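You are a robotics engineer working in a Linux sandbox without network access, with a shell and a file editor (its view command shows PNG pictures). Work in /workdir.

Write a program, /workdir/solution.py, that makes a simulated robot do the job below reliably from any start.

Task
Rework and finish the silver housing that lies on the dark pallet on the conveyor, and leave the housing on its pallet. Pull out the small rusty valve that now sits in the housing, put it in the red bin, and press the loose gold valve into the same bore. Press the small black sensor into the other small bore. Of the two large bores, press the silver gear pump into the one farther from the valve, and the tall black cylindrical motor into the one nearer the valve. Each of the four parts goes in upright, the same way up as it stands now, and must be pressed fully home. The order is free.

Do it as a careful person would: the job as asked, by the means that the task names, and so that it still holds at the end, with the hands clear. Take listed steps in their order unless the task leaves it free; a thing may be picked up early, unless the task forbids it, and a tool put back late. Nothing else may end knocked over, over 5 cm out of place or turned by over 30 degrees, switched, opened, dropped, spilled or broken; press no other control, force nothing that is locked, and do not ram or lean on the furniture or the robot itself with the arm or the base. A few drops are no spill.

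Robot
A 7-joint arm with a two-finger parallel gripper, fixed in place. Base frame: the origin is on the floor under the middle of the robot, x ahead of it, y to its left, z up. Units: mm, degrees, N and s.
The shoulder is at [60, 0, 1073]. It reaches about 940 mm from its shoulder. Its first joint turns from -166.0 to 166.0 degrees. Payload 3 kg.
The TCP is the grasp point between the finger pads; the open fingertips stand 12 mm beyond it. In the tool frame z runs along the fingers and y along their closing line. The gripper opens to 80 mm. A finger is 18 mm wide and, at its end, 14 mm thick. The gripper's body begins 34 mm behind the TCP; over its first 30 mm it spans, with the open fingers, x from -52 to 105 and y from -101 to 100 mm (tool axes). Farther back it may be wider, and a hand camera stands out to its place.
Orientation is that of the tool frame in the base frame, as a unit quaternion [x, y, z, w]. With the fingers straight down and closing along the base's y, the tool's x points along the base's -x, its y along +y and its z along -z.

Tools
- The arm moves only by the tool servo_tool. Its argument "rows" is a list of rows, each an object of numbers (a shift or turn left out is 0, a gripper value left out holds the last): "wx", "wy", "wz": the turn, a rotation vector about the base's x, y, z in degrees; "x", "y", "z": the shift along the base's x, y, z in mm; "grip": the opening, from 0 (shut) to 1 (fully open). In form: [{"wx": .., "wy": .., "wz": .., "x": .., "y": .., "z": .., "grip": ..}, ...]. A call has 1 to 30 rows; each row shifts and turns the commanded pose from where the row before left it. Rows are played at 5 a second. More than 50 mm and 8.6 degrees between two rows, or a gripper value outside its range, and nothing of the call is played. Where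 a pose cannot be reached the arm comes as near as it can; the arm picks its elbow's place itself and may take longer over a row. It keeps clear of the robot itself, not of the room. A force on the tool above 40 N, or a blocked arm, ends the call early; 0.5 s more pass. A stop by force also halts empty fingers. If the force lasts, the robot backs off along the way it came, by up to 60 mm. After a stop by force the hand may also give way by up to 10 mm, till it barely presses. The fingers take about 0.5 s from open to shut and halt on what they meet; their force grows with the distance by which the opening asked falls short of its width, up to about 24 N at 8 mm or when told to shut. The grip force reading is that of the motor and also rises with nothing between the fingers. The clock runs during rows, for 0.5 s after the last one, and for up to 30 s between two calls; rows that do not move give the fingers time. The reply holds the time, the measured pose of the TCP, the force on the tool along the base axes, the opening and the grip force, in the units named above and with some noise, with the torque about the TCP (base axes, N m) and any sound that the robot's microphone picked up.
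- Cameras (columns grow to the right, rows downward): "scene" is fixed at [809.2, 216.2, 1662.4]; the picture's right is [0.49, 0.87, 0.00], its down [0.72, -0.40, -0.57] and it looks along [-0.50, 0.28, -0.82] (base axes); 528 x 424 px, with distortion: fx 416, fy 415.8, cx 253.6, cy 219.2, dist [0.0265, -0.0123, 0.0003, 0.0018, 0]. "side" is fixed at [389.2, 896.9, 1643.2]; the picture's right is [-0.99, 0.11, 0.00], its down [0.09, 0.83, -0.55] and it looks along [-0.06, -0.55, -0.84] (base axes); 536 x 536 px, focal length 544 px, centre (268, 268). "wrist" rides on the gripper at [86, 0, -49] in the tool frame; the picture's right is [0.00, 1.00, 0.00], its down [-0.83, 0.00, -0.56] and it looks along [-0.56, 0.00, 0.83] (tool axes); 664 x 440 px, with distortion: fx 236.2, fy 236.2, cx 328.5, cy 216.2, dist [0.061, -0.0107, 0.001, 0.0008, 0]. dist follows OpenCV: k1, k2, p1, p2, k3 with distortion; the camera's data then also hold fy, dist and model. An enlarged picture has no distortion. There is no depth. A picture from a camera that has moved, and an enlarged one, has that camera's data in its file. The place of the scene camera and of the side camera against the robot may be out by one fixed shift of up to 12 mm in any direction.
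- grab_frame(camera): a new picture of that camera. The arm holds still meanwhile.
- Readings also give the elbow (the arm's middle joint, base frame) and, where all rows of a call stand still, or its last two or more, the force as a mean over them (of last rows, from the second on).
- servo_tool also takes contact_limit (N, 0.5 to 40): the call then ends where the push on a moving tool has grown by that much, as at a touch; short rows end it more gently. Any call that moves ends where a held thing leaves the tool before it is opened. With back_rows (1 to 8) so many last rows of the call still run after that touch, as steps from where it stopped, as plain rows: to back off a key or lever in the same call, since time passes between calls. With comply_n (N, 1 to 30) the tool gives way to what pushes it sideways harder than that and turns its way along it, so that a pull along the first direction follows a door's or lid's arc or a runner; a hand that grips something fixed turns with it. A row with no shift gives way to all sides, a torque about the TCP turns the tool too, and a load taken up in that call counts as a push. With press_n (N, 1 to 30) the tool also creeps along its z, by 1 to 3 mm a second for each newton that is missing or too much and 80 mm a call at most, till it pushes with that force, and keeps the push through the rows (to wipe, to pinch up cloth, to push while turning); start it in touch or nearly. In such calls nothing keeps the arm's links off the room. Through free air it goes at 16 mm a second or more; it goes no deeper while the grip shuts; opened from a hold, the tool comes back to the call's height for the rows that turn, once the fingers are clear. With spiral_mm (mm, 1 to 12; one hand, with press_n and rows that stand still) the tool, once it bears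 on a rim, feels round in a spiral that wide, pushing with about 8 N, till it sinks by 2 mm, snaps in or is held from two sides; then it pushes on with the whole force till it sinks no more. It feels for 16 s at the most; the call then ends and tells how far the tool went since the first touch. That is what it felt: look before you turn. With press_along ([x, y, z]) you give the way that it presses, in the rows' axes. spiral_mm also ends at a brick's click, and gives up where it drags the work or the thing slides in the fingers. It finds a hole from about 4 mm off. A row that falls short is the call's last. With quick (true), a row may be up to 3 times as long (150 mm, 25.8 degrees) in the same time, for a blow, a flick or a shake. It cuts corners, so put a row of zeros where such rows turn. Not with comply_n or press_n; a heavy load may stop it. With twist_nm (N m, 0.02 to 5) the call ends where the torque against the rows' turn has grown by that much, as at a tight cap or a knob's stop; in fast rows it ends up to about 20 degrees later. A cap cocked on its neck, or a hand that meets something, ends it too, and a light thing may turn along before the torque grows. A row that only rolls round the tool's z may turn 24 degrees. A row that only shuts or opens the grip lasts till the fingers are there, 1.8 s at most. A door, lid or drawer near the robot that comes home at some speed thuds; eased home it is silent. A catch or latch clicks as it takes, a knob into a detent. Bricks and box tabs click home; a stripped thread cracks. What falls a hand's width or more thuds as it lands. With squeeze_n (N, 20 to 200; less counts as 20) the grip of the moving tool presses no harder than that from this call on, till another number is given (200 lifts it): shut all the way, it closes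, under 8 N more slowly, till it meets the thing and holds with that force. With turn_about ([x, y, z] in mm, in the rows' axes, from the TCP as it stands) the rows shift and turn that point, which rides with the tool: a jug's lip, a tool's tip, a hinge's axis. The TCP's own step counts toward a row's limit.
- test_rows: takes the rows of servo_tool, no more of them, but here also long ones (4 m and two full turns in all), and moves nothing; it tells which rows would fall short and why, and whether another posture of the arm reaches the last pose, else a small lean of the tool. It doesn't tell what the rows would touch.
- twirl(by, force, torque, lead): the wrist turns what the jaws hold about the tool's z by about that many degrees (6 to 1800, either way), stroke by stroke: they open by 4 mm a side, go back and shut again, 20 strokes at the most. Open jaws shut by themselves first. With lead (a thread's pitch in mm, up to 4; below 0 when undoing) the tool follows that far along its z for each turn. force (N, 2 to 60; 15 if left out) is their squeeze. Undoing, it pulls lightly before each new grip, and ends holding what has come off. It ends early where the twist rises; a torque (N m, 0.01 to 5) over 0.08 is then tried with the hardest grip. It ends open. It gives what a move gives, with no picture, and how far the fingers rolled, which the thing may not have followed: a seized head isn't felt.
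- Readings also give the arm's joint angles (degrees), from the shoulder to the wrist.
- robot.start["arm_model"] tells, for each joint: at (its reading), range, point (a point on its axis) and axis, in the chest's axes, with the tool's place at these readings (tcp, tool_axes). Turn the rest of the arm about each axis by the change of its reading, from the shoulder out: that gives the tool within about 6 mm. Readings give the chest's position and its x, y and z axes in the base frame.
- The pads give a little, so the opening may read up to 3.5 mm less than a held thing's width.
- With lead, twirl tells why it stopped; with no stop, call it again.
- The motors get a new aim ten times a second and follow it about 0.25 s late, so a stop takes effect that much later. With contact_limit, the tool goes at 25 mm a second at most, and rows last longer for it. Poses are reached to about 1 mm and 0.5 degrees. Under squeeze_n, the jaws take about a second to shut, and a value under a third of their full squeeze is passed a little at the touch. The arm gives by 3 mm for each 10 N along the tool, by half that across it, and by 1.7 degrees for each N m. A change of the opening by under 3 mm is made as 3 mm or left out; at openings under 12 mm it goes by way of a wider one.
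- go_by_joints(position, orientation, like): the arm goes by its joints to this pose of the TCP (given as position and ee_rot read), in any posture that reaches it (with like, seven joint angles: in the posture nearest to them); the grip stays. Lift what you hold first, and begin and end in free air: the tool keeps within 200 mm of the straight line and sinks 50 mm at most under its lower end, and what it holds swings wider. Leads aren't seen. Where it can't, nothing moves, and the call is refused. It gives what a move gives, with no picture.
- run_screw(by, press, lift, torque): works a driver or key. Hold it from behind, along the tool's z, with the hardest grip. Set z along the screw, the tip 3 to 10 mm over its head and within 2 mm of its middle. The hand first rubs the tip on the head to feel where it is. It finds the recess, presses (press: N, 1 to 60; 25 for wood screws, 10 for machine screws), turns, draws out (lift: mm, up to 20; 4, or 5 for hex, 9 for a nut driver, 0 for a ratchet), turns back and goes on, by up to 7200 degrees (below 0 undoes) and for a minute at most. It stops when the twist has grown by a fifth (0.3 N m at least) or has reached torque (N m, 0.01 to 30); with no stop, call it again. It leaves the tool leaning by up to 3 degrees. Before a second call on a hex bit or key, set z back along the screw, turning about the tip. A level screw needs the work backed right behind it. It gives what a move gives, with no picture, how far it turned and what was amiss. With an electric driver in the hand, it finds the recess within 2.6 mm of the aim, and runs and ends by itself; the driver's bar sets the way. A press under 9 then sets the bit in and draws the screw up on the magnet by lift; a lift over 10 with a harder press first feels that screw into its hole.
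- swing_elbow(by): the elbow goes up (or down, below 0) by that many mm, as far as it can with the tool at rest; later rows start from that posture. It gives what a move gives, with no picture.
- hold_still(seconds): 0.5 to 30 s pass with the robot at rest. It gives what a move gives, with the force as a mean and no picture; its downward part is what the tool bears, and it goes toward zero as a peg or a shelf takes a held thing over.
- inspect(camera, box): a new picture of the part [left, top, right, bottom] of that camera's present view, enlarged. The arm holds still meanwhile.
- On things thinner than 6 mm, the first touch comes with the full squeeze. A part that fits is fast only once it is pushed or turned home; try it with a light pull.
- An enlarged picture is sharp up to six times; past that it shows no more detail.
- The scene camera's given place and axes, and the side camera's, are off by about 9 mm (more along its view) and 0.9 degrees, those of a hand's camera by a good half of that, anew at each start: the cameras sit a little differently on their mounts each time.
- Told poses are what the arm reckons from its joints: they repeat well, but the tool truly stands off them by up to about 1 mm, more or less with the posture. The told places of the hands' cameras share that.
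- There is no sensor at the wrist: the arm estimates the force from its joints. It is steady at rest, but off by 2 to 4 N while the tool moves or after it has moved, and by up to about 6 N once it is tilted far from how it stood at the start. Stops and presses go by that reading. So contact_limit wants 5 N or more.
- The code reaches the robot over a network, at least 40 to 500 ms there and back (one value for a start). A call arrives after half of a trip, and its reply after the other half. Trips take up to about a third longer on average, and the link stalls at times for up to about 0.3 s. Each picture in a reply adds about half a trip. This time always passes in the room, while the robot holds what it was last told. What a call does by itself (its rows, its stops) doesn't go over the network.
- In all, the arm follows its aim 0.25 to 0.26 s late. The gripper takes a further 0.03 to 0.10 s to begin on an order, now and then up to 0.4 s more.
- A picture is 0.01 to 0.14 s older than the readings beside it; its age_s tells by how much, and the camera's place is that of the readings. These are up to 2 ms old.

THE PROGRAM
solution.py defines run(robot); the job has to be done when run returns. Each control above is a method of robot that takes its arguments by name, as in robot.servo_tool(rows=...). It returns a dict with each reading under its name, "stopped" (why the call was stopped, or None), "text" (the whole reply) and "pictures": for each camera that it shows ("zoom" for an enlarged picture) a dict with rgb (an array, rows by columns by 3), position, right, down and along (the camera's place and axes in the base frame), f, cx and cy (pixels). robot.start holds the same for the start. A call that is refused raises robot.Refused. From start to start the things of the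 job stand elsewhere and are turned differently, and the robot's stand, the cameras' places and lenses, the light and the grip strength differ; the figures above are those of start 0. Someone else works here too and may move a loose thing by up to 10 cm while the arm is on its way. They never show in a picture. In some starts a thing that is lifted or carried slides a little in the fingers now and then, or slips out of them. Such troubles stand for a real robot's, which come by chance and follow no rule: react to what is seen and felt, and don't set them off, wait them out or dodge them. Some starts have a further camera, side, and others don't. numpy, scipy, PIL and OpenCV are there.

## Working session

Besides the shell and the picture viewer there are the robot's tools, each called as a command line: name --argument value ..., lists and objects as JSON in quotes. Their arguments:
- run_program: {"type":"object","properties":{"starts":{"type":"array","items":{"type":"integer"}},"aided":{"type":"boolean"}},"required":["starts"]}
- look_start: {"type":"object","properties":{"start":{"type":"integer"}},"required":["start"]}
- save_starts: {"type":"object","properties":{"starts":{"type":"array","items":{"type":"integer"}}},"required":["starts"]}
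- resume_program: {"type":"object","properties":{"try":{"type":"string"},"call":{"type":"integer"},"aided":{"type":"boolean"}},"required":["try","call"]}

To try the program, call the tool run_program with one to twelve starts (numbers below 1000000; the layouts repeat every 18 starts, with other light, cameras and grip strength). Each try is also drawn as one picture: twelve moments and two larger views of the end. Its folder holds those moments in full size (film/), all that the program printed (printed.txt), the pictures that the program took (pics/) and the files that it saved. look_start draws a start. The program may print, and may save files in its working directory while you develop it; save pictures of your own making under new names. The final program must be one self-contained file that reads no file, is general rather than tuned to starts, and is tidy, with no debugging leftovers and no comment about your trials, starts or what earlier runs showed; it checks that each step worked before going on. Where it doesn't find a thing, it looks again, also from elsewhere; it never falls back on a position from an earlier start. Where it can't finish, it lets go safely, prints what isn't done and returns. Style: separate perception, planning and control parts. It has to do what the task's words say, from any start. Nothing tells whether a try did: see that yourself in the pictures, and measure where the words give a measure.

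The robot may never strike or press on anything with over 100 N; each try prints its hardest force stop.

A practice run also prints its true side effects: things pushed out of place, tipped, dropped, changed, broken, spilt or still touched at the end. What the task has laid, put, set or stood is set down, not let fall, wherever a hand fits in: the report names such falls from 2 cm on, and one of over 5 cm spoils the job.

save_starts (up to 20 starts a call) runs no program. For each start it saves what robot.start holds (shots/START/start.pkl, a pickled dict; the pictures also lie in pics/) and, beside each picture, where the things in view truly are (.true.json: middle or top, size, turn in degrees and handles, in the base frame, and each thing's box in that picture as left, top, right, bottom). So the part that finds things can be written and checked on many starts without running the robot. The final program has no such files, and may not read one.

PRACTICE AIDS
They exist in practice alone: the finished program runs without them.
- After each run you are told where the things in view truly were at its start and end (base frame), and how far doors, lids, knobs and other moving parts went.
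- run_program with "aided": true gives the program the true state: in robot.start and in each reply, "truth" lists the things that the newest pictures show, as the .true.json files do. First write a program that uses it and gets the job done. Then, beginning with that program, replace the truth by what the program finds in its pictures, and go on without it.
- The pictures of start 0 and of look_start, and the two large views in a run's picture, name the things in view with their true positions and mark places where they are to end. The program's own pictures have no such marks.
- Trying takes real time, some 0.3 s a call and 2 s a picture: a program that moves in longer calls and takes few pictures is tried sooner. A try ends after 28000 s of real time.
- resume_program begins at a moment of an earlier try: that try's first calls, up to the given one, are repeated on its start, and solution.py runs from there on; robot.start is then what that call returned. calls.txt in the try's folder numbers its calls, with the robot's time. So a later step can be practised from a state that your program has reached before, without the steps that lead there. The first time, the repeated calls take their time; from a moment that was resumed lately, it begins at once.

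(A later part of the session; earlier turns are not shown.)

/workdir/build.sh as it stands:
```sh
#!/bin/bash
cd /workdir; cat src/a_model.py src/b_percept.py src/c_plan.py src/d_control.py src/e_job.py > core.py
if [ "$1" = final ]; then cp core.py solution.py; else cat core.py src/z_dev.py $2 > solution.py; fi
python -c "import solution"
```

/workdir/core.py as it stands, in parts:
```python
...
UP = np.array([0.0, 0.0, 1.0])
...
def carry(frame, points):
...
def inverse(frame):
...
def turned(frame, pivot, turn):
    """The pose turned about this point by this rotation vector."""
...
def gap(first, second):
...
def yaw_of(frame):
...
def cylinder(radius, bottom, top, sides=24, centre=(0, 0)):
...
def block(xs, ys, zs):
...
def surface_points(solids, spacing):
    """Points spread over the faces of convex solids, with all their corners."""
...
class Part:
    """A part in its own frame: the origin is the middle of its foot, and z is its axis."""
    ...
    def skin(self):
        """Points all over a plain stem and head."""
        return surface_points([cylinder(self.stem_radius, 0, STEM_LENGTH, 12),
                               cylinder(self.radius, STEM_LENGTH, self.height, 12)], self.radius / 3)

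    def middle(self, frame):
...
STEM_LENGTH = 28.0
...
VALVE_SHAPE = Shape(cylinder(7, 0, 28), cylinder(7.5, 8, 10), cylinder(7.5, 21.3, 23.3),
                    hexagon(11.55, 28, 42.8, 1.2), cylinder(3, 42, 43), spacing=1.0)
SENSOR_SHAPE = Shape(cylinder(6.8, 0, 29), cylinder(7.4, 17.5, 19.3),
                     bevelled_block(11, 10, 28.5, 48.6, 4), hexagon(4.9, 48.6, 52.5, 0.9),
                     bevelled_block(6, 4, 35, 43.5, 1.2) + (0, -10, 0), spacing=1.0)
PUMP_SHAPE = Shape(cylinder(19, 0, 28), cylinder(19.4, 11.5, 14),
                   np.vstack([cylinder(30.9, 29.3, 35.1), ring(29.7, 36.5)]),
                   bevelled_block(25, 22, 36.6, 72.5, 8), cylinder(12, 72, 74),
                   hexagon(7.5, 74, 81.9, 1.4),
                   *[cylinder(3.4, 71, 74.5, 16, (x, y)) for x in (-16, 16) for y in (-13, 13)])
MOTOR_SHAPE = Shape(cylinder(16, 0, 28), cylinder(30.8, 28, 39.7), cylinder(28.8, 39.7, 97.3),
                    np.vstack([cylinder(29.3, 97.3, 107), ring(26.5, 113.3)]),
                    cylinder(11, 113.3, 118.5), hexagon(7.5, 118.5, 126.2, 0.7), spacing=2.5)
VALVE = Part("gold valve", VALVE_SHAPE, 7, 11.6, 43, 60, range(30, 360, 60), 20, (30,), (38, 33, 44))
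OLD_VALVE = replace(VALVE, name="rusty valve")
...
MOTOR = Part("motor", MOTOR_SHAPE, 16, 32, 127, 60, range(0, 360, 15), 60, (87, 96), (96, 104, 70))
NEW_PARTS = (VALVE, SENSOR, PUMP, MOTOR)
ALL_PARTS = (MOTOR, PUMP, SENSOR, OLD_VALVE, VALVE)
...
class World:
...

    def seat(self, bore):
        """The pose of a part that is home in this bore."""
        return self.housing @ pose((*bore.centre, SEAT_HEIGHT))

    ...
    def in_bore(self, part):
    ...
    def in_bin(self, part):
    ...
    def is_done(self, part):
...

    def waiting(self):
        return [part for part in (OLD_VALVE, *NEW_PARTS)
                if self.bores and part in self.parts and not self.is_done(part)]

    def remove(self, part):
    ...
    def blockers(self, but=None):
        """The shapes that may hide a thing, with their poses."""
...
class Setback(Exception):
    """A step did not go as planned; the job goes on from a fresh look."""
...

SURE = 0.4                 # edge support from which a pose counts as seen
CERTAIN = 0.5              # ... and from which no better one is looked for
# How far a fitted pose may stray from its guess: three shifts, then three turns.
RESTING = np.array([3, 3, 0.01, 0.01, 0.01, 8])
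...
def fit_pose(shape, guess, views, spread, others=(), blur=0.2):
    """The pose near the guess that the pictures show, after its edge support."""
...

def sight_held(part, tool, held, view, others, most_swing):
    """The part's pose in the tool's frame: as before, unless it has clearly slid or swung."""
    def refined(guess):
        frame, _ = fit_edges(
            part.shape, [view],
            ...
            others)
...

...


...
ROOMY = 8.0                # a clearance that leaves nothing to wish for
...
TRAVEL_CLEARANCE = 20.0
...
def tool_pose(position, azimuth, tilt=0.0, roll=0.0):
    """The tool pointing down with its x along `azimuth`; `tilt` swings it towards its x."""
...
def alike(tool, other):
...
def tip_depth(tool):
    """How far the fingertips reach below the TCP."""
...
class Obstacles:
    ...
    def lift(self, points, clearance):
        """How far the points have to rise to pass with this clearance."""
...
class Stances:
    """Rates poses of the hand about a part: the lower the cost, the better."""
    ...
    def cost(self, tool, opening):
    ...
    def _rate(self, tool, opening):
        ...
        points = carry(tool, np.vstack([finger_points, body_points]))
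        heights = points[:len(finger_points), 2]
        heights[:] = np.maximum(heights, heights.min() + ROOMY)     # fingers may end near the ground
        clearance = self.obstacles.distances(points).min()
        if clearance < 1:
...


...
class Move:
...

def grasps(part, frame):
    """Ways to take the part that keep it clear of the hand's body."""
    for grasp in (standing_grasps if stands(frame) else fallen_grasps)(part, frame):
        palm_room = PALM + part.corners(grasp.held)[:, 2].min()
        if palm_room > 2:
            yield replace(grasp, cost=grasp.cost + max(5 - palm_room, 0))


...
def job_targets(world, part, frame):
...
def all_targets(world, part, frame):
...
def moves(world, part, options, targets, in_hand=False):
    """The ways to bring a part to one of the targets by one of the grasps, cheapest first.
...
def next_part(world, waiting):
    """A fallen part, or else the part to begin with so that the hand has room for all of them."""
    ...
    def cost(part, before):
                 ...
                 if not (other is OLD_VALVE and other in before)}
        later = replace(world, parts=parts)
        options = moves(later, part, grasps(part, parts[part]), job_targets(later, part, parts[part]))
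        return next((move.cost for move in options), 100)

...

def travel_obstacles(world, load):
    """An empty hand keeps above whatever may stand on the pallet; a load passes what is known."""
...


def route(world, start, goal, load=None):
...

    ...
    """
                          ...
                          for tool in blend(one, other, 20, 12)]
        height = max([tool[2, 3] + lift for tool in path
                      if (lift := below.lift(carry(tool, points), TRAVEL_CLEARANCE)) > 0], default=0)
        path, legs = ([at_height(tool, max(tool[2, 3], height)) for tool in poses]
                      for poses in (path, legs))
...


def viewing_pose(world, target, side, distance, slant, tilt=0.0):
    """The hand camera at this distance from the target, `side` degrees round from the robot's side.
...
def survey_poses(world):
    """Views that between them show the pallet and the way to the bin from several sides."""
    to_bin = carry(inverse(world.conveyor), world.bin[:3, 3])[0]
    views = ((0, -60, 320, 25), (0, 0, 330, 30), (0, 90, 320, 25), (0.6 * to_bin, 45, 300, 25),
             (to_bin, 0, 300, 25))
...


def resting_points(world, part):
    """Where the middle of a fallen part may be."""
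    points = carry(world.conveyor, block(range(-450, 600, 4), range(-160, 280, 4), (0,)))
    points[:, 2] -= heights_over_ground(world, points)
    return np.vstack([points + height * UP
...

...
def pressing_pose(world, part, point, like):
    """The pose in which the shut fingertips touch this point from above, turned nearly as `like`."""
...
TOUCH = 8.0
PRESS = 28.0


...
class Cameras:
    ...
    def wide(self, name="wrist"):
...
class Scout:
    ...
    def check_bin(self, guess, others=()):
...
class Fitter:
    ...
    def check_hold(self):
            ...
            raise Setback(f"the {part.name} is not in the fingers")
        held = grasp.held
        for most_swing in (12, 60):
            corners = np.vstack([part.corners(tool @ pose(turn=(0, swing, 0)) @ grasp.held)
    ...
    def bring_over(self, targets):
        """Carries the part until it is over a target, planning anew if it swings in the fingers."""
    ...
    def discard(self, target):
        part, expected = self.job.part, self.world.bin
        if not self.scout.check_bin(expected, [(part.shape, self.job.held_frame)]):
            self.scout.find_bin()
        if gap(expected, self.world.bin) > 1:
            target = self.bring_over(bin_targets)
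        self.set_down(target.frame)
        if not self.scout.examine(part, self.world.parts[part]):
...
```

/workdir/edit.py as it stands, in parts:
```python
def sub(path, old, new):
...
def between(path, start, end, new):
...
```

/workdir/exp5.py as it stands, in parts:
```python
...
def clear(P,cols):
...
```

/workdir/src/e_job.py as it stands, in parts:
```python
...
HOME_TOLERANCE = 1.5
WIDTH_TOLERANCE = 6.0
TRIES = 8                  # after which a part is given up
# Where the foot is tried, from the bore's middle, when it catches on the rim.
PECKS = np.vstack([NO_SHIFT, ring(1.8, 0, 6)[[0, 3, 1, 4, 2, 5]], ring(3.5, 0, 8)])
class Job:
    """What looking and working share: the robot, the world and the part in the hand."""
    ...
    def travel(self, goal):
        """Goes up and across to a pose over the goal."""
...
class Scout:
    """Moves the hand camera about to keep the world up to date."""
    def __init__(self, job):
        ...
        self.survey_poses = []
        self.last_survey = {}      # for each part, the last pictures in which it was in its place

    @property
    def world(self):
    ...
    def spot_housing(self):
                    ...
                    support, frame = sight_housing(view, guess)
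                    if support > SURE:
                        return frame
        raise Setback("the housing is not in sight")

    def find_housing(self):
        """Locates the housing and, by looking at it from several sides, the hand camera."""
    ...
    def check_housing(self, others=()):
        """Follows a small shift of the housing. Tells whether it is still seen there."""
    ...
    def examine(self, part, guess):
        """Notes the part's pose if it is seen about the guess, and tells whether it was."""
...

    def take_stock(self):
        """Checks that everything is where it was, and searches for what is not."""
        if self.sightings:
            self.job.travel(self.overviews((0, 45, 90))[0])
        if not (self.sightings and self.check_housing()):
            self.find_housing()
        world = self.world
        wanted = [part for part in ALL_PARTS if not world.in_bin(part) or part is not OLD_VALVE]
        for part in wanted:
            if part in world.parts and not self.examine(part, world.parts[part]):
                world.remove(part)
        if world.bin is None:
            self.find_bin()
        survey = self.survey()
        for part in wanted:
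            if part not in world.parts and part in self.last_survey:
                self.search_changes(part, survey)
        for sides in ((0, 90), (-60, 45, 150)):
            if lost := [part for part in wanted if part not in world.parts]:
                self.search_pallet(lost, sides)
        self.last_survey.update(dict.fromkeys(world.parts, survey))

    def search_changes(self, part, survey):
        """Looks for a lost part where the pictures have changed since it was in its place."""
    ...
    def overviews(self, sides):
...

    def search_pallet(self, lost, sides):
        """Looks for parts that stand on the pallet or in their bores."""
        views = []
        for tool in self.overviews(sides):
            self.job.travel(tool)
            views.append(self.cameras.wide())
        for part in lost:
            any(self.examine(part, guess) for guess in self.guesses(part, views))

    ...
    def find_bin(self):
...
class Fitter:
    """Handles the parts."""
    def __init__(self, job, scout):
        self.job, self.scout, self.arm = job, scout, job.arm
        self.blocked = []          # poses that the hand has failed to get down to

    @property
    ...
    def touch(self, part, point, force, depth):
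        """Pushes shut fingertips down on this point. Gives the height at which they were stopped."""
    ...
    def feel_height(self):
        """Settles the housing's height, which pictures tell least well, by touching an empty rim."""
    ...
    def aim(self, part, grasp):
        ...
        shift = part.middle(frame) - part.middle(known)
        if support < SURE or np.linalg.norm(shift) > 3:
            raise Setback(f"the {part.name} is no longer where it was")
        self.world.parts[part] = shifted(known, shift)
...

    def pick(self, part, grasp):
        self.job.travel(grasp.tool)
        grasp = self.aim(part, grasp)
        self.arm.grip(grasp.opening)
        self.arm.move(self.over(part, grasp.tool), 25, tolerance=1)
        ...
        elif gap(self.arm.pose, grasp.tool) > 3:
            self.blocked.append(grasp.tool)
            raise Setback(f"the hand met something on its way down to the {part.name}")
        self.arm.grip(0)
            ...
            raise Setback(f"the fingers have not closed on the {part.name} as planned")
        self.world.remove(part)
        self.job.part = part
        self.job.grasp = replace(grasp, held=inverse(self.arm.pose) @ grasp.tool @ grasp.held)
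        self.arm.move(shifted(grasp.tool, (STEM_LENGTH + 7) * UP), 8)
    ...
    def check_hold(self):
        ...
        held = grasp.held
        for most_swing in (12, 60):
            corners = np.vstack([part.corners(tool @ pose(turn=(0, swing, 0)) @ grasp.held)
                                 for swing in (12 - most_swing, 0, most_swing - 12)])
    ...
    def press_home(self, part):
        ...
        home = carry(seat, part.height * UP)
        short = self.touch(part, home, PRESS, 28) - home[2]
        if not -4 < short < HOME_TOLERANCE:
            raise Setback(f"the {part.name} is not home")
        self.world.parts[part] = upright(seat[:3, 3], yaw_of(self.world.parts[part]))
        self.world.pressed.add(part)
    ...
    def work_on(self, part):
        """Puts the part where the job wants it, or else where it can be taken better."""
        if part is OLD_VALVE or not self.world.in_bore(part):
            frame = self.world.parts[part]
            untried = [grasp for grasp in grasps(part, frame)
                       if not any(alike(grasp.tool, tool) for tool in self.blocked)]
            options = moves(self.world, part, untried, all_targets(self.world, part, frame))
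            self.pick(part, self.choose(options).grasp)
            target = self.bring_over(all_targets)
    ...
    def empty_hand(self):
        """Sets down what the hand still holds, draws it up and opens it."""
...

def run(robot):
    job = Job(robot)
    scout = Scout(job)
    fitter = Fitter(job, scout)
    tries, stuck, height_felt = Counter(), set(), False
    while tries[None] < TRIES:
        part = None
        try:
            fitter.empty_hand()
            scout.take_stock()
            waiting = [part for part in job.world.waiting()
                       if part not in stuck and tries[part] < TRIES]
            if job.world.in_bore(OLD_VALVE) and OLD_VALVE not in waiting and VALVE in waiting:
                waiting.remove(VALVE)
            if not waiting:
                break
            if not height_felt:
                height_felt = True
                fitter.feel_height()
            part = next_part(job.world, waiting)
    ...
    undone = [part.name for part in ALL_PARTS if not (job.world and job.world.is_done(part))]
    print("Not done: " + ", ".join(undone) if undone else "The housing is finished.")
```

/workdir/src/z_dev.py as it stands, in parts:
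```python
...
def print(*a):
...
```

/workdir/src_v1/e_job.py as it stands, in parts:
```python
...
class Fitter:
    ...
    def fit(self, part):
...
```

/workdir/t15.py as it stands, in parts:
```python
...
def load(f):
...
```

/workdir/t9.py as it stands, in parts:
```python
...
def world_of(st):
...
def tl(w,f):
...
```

```bash
cd /workdir && cat edit.py && cp -r src src_v2 && cat > /tmp/e1.py <<'EOF'
from edit import *
# --- search order and limits
between(E, '    def take_stock(self):', '    def search_changes(self, part, survey):', '''    def take_stock(self):
        """Checks that everything is where it was, and searches for what is not."""
        for tool in self.overviews((0, 45, 90))[:1] if self.sightings else ():
            self.job.travel(tool)
        if not (self.sightings and self.world.bores and self.check_housing()):
            self.find_housing()
        world = self.world
        for part, frame in list(world.parts.items()):
            if not (part is OLD_VALVE and world.in_bin(part) or self.examine(part, frame)):
                world.remove(part)
        if world.bin is None:
            self.find_bin()
        self.search_pallet((0, 90))
        survey = self.survey()
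        for part in world.missing():
            if part in self.last_survey and self.searches[part] < SEARCHES:
                self.searches[part] += 1
                self.search_changes(part, survey)
        self.search_pallet((-60, 45, 150))
        for part in world.parts:
            self.last_survey[part], self.searches[part] = survey, 0

''')
sub(E, '''    def search_pallet(self, lost, sides):
        """Looks for parts that stand on the pallet or in their bores."""
        views = []
        for tool in self.overviews(sides):
            self.job.travel(tool)
            views.append(self.cameras.wide())
        for part in lost:
''', '''    def search_pallet(self, sides):
        """Looks for missing parts that stand on the pallet or in their bores."""
        views = []
        for tool in self.overviews(sides) if self.world.missing() else ():
            self.job.travel(tool)
            views.append(self.cameras.wide())
        for part in self.world.missing() if views else ():
''')
sub(E, '''        self.last_survey = {}      # for each part, the last pictures in which it was in its place
''', '''        self.last_survey = {}      # for each part, the last pictures in which it was in its place
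        self.searches = Counter()
''')
sub(A, '''    def waiting(self):''', '''    def missing(self):
        return [part for part in ALL_PARTS if part not in self.parts]

    def waiting(self):''')
sub(C, '''    points = carry(world.conveyor, block(range(-450, 600, 4), range(-160, 280, 4), (0,)))
''', '''    ends = np.sort([0, world.way_to_bin()]) + (-300, 300)
    points = carry(world.conveyor, block(np.arange(*ends, 4), range(-160, 280, 4), (0,)))
''')
sub(C, '''    to_bin = carry(inverse(world.conveyor), world.bin[:3, 3])[0]
''', '''    to_bin = world.way_to_bin()
''')
sub(A, '''    def seat(self, bore):''', '''    def way_to_bin(self):
        return carry(inverse(self.conveyor), self.bin[:3, 3])[0]

    def seat(self, bore):''')
# --- failed grasps count against their like
sub(E, "        self.blocked = []          # poses that the hand has failed to get down to\n", "        self.failed = []           # the tool's poses in grasps that have failed\n")
sub(E, '''            self.blocked.append(grasp.tool)
''', '')
sub(E, '''    def pick(self, part, grasp):
        self.job.travel(grasp.tool)
''', '''    def pick(self, part, grasp):
        self.failed.append(grasp.tool)
        self.job.travel(grasp.tool)
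''')
sub(E, '''        self.world.remove(part)
        self.job.part = part
''', '''        self.failed.pop()
        self.world.remove(part)
        self.job.part = part
''')
sub(E, '''            untried = [grasp for grasp in grasps(part, frame)
                       if not any(alike(grasp.tool, tool) for tool in self.blocked)]
            options = moves(self.world, part, untried, all_targets(self.world, part, frame))
''', '''            options = moves(self.world, part, grasps(part, frame, self.failed),
                            all_targets(self.world, part, frame))
''')
sub(C, '''def grasps(part, frame):
    """Ways to take the part that keep it clear of the hand's body."""
''', '''def grasps(part, frame, failed=()):
    """Ways to take the part that keep it clear of the hand's body. Those like failed ones cost more."""
''')
sub(C, '''            yield replace(grasp, cost=grasp.cost + max(5 - palm_room, 0))
''', '''            failures = sum(alike(grasp.tool, tool) for tool in failed)
            yield replace(grasp, cost=grasp.cost + max(5 - palm_room, 0) + 10 * failures)
''')
sub(E, '''        if support < SURE or np.linalg.norm(shift) > 3:
''', '''        if support < LIKELY or np.linalg.norm(shift) > 3:
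''')
sub(B, '''SURE = 0.4                 # edge support from which a pose counts as seen
CERTAIN = 0.5              # ... and from which no better one is looked for
''', '''LIKELY = 0.3               # edge support that bears out a known pose,
SURE = 0.4                 # ... from which a new one counts as seen,
CERTAIN = 0.5              # ... and from which no better one is looked for
''')
sub(E, '''        for most_swing in (12, 60):
''', '''        for most_swing, needed in ((12, SURE), (60, CERTAIN)):
''')
sub(E, '''            if support > SURE:
                held = seen
''', '''            if support > needed:
                held = seen
''')
# --- pressing
sub(E, '''        short = self.touch(part, home, PRESS, 28) - home[2]
        if not -4 < short < HOME_TOLERANCE:
            raise Setback(f"the {part.name} is not home")
''', '''        shortfalls = (self.touch(part, home, force, STEM_LENGTH) - home[2] for force in PRESSES)
        if not any(-4 < short < HOME_TOLERANCE for short in shortfalls):
            raise Setback(f"the {part.name} is not home")
''')
sub(D, "PRESS = 28.0\n", "PRESSES = (28.0, 38.0)     # the second is for a part that the first leaves short of home\n")
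between(E, 'def run(robot):', '    print("Not done', '''def run(robot):
    job = Job(robot)
    scout = Scout(job)
    fitter = Fitter(job, scout)
    agenda = Agenda()
    while agenda.goes_on(job.world):
        try:
            fitter.empty_hand()
            scout.take_stock()
            if part := agenda.take_next(job.world):
                fitter.work_on(part)
                agenda.note_success()
        except (Setback, robot.Refused) as setback:
            print(f"Setback: {setback}")
            agenda.note_setback(setback)
    with suppress(Setback, robot.Refused):
        fitter.empty_hand()
    undone = [part.name for part in ALL_PARTS if not (job.world and job.world.is_done(part))]
''')
sub(E, '''def run(robot):''', '''class Agenda:
    """Decides which part is next, and when to give up."""

    def __init__(self):
        self.tries = Counter()
        self.put_off = set()       # parts that had no room, until something else has been moved
        self.part = None
        self.idle_rounds = 0
        self.finished = False

    def goes_on(self, world):
        self.idle_rounds += 1
        self.part = None
        return not self.finished and self.idle_rounds <= IDLE_ROUNDS

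    def take_next(self, world):
        self.finished = all(map(world.is_done, ALL_PARTS))
        waiting = [part for part in world.waiting()
                   if part not in self.put_off and self.tries[part] < TRIES]
        if world.in_bore(OLD_VALVE) and OLD_VALVE not in waiting and VALVE in waiting:
            waiting.remove(VALVE)
        if waiting:
            self.part, self.idle_rounds = next_part(world, waiting), 0
            self.tries[self.part] += 1
        return self.part

    def note_success(self):
        self.put_off.clear()

    def note_setback(self, setback):
        if isinstance(setback, NoRoom):
            self.put_off.add(self.part)


def run(robot):''')
sub(E, '''TRIES = 8                  # after which a part is given up
''', '''TRIES = 10                 # after which a part is given up
SEARCHES = 3               # of the whole workplace for a part that has gone missing
IDLE_ROUNDS = 4            # of looking in a row that bring up nothing to work on
''')
sub(E, '''        """Puts the part where the job wants it, or else where it can be taken better."""
''', '''        """Puts the part where the job wants it, or else where it can be taken better."""
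        if not self.height_felt:
            self.height_felt = True
            self.feel_height()
''')
sub(E, '''        self.failed = []  ''', '''        self.height_felt = False
        self.failed = []  ''')
EOF
PYTHONPATH=. python /tmp/e1.py && ./build.sh dev && tail -62 src/e_job.py
```

```text
def sub(path, old, new):
    s=open(path).read(); assert s.count(old)==1,(path,old,s.count(old)); open(path,'w').write(s.replace(old,new))
def between(path, start, end, new):
    s=open(path).read(); a=s.index(start); b=s.index(end,a+1) if end else len(s); open(path,'w').write(s[:a]+new+s[b:])
A,B,C,D,E=['src/'+n+'.py' for n in('a_model','b_percept','c_plan','d_control','e_job')]
            self.arm.grip(min(self.arm.opening + 12, FULL_OPENING))
        job.part = None
        if job.world is not None:
            job.travel(self.arm.pose)
            if self.arm.twisted:
                job.untwist()
        self.arm.grip(FULL_OPENING)


class Agenda:
    """Decides which part is next, and when to give up."""

    def __init__(self):
        self.tries = Counter()
        self.put_off = set()       # parts that had no room, until something else has been moved
        self.part = None
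        self.idle_rounds = 0
        self.finished = False

    def goes_on(self, world):
        self.idle_rounds += 1
        self.part = None
        return not self.finished and self.idle_rounds <= IDLE_ROUNDS

    def take_next(self, world):
        self.finished = all(map(world.is_done, ALL_PARTS))
        waiting = [part for part in world.waiting()
                   if part not in self.put_off and self.tries[part] < TRIES]
        if world.in_bore(OLD_VALVE) and OLD_VALVE not in waiting and VALVE in waiting:
            waiting.remove(VALVE)
        if waiting:
            self.part, self.idle_rounds = next_part(world, waiting), 0
            self.tries[self.part] += 1
        return self.part

    def note_success(self):
        self.put_off.clear()

    def note_setback(self, setback):
        if isinstance(setback, NoRoom):
            self.put_off.add(self.part)


def run(robot):
    job = Job(robot)
    scout = Scout(job)
    fitter = Fitter(job, scout)
    agenda = Agenda()
    while agenda.goes_on(job.world):
        try:
            fitter.empty_hand()
            scout.take_stock()
            if part := agenda.take_next(job.world):
                fitter.work_on(part)
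                agenda.note_success()
        except (Setback, robot.Refused) as setback:
            print(f"Setback: {setback}")
            agenda.note_setback(setback)
    with suppress(Setback, robot.Refused):
        fitter.empty_hand()
    undone = [part.name for part in ALL_PARTS if not (job.world and job.world.is_done(part))]
    print("Not done: " + ", ".join(undone) if undone else "The housing is finished.")
```

```bash
cd /workdir && cat > t19.py <<'EOF'
from t9 import *
np.set_printoptions(suppress=True, precision=0)
P={p.name:p for p in ALL_PARTS}
S=pickle.load(open('synth.pkl','rb'))
for i in [0,1,27,29,54,55,56,63,90,108,117,118,137,154,155]:
    st,n,parts,waiting=S[i]; w,d=world_of(st); p=P[n]; w.parts={P[k]:v for k,v in parts.items()}; f=w.parts[p]
    S_=Stances(w,p); line=w.conveyor
    top=carry(f,35*UP)+10*UP
    tp=pressing_pose(w,p,top,tool_pose((400,400,1000),220))
    good=[]
    for x in range(140,int(w.way_to_bin()),10):
        for y in range(-60,61,20):
            for az in range(0,360,15):
                c=min(S_.cost(tool_pose(carry(line,(x,y,-66+4+tip_depth(tool_pose((0,0,0),0,t)))),az,t),36) for t in (0,-7,7))
                if c<np.inf: good.append((round(c),x,y,az))
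    print(i,st,p.middle(inverse(line)@f),'bin',carry(inverse(line),w.bin[:3,3])[:2],round(yaw_of(inverse(line)@w.bin)),'touch',tp is not None and tl(w,tp),len(good),sorted(good)[:3],flush=True)
EOF
OMP_NUM_THREADS=1 python t19.py
```

```text
0 0 [169.  17. -57.] bin [292.  18.] -13 touch [150 23 -32 az310 t-10] 2 [(5, 270, 40, 30), (10, 260, 20, 210)]
1 0 [155. -11. -57.] bin [292.  18.] -13 touch [140 -3 -31 az325 t-20] 2 [(5, 270, 40, 30), (10, 260, 20, 210)]
27 3 [145.   3. -57.] bin [302.  36.] 178 touch False 7 [(9, 240, -60, 45), (9, 250, -60, 45), (9, 260, -60, 45)]
29 3 [156.   0. -57.] bin [302.  36.] 178 touch [145 11 -31 az325 t-20] 7 [(9, 240, -60, 45), (9, 250, -60, 45), (9, 260, -60, 45)]
54 6 [145. -43. -57.] bin [232.   5.] -93 touch False 0 []
55 6 [159. -16. -57.] bin [232.   5.] -93 touch False 0 []
56 6 [148. -29. -57.] bin [232.   5.] -93 touch False 0 []
63 7 [194. -67. -57.] bin [348.  -6.] 82 touch [180 -67 -33 az265 t-0] 0 []
90 10 [152. -42. -57.] bin [249.  -9.] -161 touch False 0 []
108 12 [136.  -7. -57.] bin [349.  -6.] 98 touch False 0 []
117 13 [151.   9. -57.] bin [325.  -0.] 151 touch [139 21 -31 az130 t20] 0 []
118 13 [150. -30. -57.] bin [325.  -0.] 151 touch False 0 []
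137 15 [147.  63. -57.] bin [234.  -1.] -23 touch False 0 []
154 17 [151. -33. -57.] bin [259.  10.] 16 touch False 1 [(13, 230, 0, 240)]
155 17 [148. -58. -57.] bin [259.  10.] 16 touch False 1 [(13, 230, 0, 240)]
```

```bash
cd /workdir && cat > /tmp/e2.py <<'EOF'
from edit import *
between(E, 'class Agenda:', None, '''def run(robot):
    job = Job(robot)
    scout = Scout(job)
    fitter = Fitter(job, scout)
    agenda = Agenda()
    while agenda.begin_round():
        try:
            fitter.empty_hand()
            scout.take_stock()
            if part := agenda.take_next(job.world):
                fitter.work_on(part)
                agenda.note_success()
        except (Setback, robot.Refused) as setback:
            print(f"Setback: {setback}")
            agenda.note_setback(setback)
    with suppress(Setback, robot.Refused):
        fitter.empty_hand()
    undone = [part.name for part in ALL_PARTS if not (job.world and job.world.is_done(part))]
    print("Not done: " + ", ".join(undone) if undone else "The housing is finished.")
''')
sub(C, 'def travel_obstacles(world, load):', '''class Agenda:
    """Decides, round by round, which part is worked on, and when to give up."""

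    TRIES = 10             # for each part
    IDLE_ROUNDS = 4        # in a row that bring up nothing to work on

    def __init__(self):
        self.part = None
        self.tries = Counter()
        self.put_off = set()       # parts that have no room until something else has been moved
        self.idle_rounds = 0
        self.finished = False

    def begin_round(self):
        """Tells whether another round is worth while."""
        self.part = None
        self.idle_rounds += 1
        return not self.finished and self.idle_rounds <= self.IDLE_ROUNDS

    def take_next(self, world):
        self.finished = all(map(world.is_done, ALL_PARTS))
        waiting = [part for part in world.waiting()
                   if part not in self.put_off and self.tries[part] < self.TRIES]
        if world.in_bore(OLD_VALVE) and OLD_VALVE not in waiting and VALVE in waiting:
            waiting.remove(VALVE)
        if waiting:
            self.part, self.idle_rounds = next_part(world, waiting), 0
            self.tries[self.part] += 1
        return self.part

    def note_success(self):
        self.put_off.clear()

    def note_setback(self, setback):
        if isinstance(setback, NoRoom):
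            self.put_off.add(self.part)


def travel_obstacles(world, load):''')
sub(E, '''TRIES = 10                 # after which a part is given up
''', '')
sub(E, '''IDLE_ROUNDS = 4            # of looking in a row that bring up nothing to work on
''', '')
EOF
PYTHONPATH=. python /tmp/e2.py && ./build.sh dev && awk 'length>100 {print FILENAME":"FNR": "$0}' src/[a-e]_*.py; cat > lint.py <<'EOF'
import ast,re,collections
s=open('core.py').read(); t=ast.parse(s)
words=collections.Counter(re.findall(r'[A-Za-z_]\w*',re.sub(r'(?s)""".*?"""|#[^\n]*','',s)))
names=set()
for n in ast.walk(t):
    if isinstance(n,(ast.FunctionDef,ast.ClassDef)): names.add(n.name)
    if isinstance(n,ast.alias): names.add(n.asname or n.name)
    if isinstance(n,ast.Name) and isinstance(n.ctx,ast.Store): names.add(n.id)
    if isinstance(n,ast.Attribute) and isinstance(n.ctx,ast.Store): names.add(n.attr)
print('once:',[n for n in names if words[n]<2])
for f in ast.walk(t):
    if isinstance(f,ast.FunctionDef):
        used={n.id for n in ast.walk(f) if isinstance(n,ast.Name) and isinstance(n.ctx,ast.Load)}
        st={n.id for n in ast.walk(f) if isinstance(n,ast.Name) and isinstance(n.ctx,ast.Store)}|{a.arg for a in f.args.args}
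        u=st-used-{'self','_'}
        if u: print(f.name,'unused',u)
import builtins
alln=names|set(dir(builtins))|{a.arg for f in ast.walk(t) if isinstance(f,ast.arguments) for a in f.args+f.kwonlyargs+[x for x in (f.vararg,f.kwarg) if x]}|{h.name for h in ast.walk(t) if isinstance(h,ast.ExceptHandler)}
print('undefined:',{n.id for n in ast.walk(t) if isinstance(n,ast.Name)}-alln)
EOF
python lint.py
```

```text
src/a_model.py:235:                                cylinder(self.radius, STEM_LENGTH, self.height, 12)], self.radius / 3)
src/a_model.py:265: VALVE = Part("gold valve", VALVE_SHAPE, 7, 11.6, 43, 60, range(30, 360, 60), 20, (30,), (38, 33, 44))
src/b_percept.py:308:     fits = [fit_pose(part.shape, turned(frame, part.middle(frame), end * UP), views, RESTING, others)
src/c_plan.py:138:         heights[:] = np.maximum(heights, heights.min() + ROOMY)     # fingers may end near the ground
src/c_plan.py:226:     """Ways to take the part that keep it clear of the hand's body. Those like failed ones cost more."""
src/c_plan.py:359:         options = moves(later, part, grasps(part, parts[part]), job_targets(later, part, parts[part]))
src/c_plan.py:443:                       if (lift := below.lift(carry(tool, points), TRAVEL_CLEARANCE)) > 0], default=0)
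src/c_plan.py:472:         choices = (viewing_pose(world, target, side, distance, slant, tilt) for tilt in (0, -20, 15))
src/c_plan.py:545:     """The pose in which the shut fingertips touch this point from above, turned nearly as `like`."""
src/d_control.py:121:         reply = self.robot.inspect(camera=name, box=[int(side) for side in (*corner, *corner + size)])
src/e_job.py:253:         """Where to look for the bin: where it was, where a fixed camera sees red, along the line."""
src/e_job.py:286:         """Pushes shut fingertips down on this point. Gives the height at which they were stopped."""
src/e_job.py:299:         """Settles the housing's height, which pictures tell least well, by touching an empty rim."""
src/e_job.py:374:             support, seen = sight_held(part, tool, grasp.held, view, self.world.blockers(), most_swing)
once: ['run']
outline unused {'eye'}
undefined: set()
```

```bash
cd /workdir && cat > /tmp/e3.py <<'EOF'
from edit import *
sub(A, '''        return surface_points([cylinder(self.stem_radius, 0, STEM_LENGTH, 12),
                               cylinder(self.radius, STEM_LENGTH, self.height, 12)], self.radius / 3)
''', '''        stem = cylinder(self.stem_radius, 0, STEM_LENGTH, 12)
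        head = cylinder(self.radius, STEM_LENGTH, self.height, 12)
        return surface_points([stem, head], self.radius / 3)
''')
between(A, 'VALVE = Part(', 'NEW_PARTS =', '''VALVE = Part("gold valve", VALVE_SHAPE, stem_radius=7, radius=11.6, height=43, period=60,
             closings=range(30, 360, 60), width=20, tip_heights=(30,), stations=(38, 33, 44))
OLD_VALVE = replace(VALVE, name="rusty valve")
SENSOR = Part("sensor", SENSOR_SHAPE, stem_radius=7, radius=14, height=53, period=180,
              closings=range(0, 360, 90), width=21, tip_heights=(30, 36), stations=(40, 45, 34))
PUMP = Part("gear pump", PUMP_SHAPE, stem_radius=19, radius=31, height=82, period=180,
            closings=range(0, 360, 90), width=60, tip_heights=(44, 54), stations=(52, 62))
MOTOR = Part("motor", MOTOR_SHAPE, stem_radius=16, radius=32, height=127, period=60,
             closings=range(0, 360, 15), width=60, tip_heights=(87, 96), stations=(96, 104, 70))
''')
sub(B, '''    fits = [fit_pose(part.shape, turned(frame, part.middle(frame), end * UP), views, RESTING, others)
            for end in ends]
    return max(fits, key=lambda fit: fit[0])
''', '''    frames = [turned(frame, part.middle(frame), end * UP) for end in ends]
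    return max((fit_pose(part.shape, frame, views, RESTING, others) for frame in frames),
               key=lambda fit: fit[0])
''')
sub(C, '''        heights = points[:len(finger_points), 2]
        heights[:] = np.maximum(heights, heights.min() + ROOMY)     # fingers may end near the ground
''', '''        heights = points[:len(finger_points), 2]       # the fingers may end near the ground
        heights[:] = np.maximum(heights, heights.min() + ROOMY)
''')
sub(C, '''    """Ways to take the part that keep it clear of the hand's body. Those like failed ones cost more."""''',
       '''    """Ways to take the part that keep it off the hand's body. Those like failed ones cost more."""''')
sub(C, '''        later = replace(world, parts=parts)
        options = moves(later, part, grasps(part, parts[part]), job_targets(later, part, parts[part]))
''', '''        later, frame = replace(world, parts=parts), parts[part]
        options = moves(later, part, grasps(part, frame), job_targets(later, part, frame))
''')
sub(C, '''        height = max([tool[2, 3] + lift for tool in path
                      if (lift := below.lift(carry(tool, points), TRAVEL_CLEARANCE)) > 0], default=0)
''', '''        lifts = [below.lift(carry(tool, points), TRAVEL_CLEARANCE) for tool in path]
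        height = max([tool[2, 3] + lift for tool, lift in zip(path, lifts) if lift > 0], default=0)
''')
sub(C, '''        choices = (viewing_pose(world, target, side, distance, slant, tilt) for tilt in (0, -20, 15))
''', '''        choices = (viewing_pose(world, target, side, distance, slant, tilt)
                   for tilt in (0, -20, 15))
''')
sub(C, '''    """The pose in which the shut fingertips touch this point from above, turned nearly as `like`."""''',
       '''    """The pose, turned nearly as `like`, in which the shut fingertips rest on this point."""''')
sub(D, '''        reply = self.robot.inspect(camera=name, box=[int(side) for side in (*corner, *corner + size)])
''', '''        box = [int(side) for side in (*corner, *corner + size)]
        reply = self.robot.inspect(camera=name, box=box)
''')
sub(E, '''"""Where to look for the bin: where it was, where a fixed camera sees red, along the line."""''', '''"""Where to look for the bin: where it was, where a camera sees red, along the line."""''')
sub(E, '''"""Pushes shut fingertips down on this point. Gives the height at which they were stopped."""''', '''"""Pushes shut fingertips down on this point. Gives the height at which they stop."""''')
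sub(E, '''"""Settles the housing's height, which pictures tell least well, by touching an empty rim."""''', '''"""Settles the housing's height, which pictures tell least well, by touching a rim."""''')
sub(E, '''        held = grasp.held
        for most_swing''', '''        held, others = grasp.held, self.world.blockers()
        for most_swing''')
sub(E, "view, self.world.blockers(), most_swing)", "view, others, most_swing)")
sub(E, '''        part, expected = self.job.part, self.world.bin
        if not self.scout.check_bin(expected, [(part.shape, self.job.held_frame)]):
            self.scout.find_bin()
        if gap(expected, self.world.bin) > 1:
            target = self.bring_over(bin_targets)
''', '''        """Checks the bin under the held part, sets the part down in it and looks that it is in."""
        part, expected = self.job.part, self.world.bin
        seen = self.scout.check_bin(expected, [(part.shape, self.job.held_frame)])
        if not seen:
            self.scout.find_bin()
        if not seen or gap(expected, self.world.bin) > 2.5:
            target = self.bring_over(bin_targets)
''')
EOF
PYTHONPATH=. python /tmp/e3.py && ./build.sh dev && awk 'length>100 {print FILENAME":"FNR": "$0}' src/[a-e]_*.py; python lint.py
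```

```text
once: ['run']
outline unused {'eye'}
undefined: set()
```

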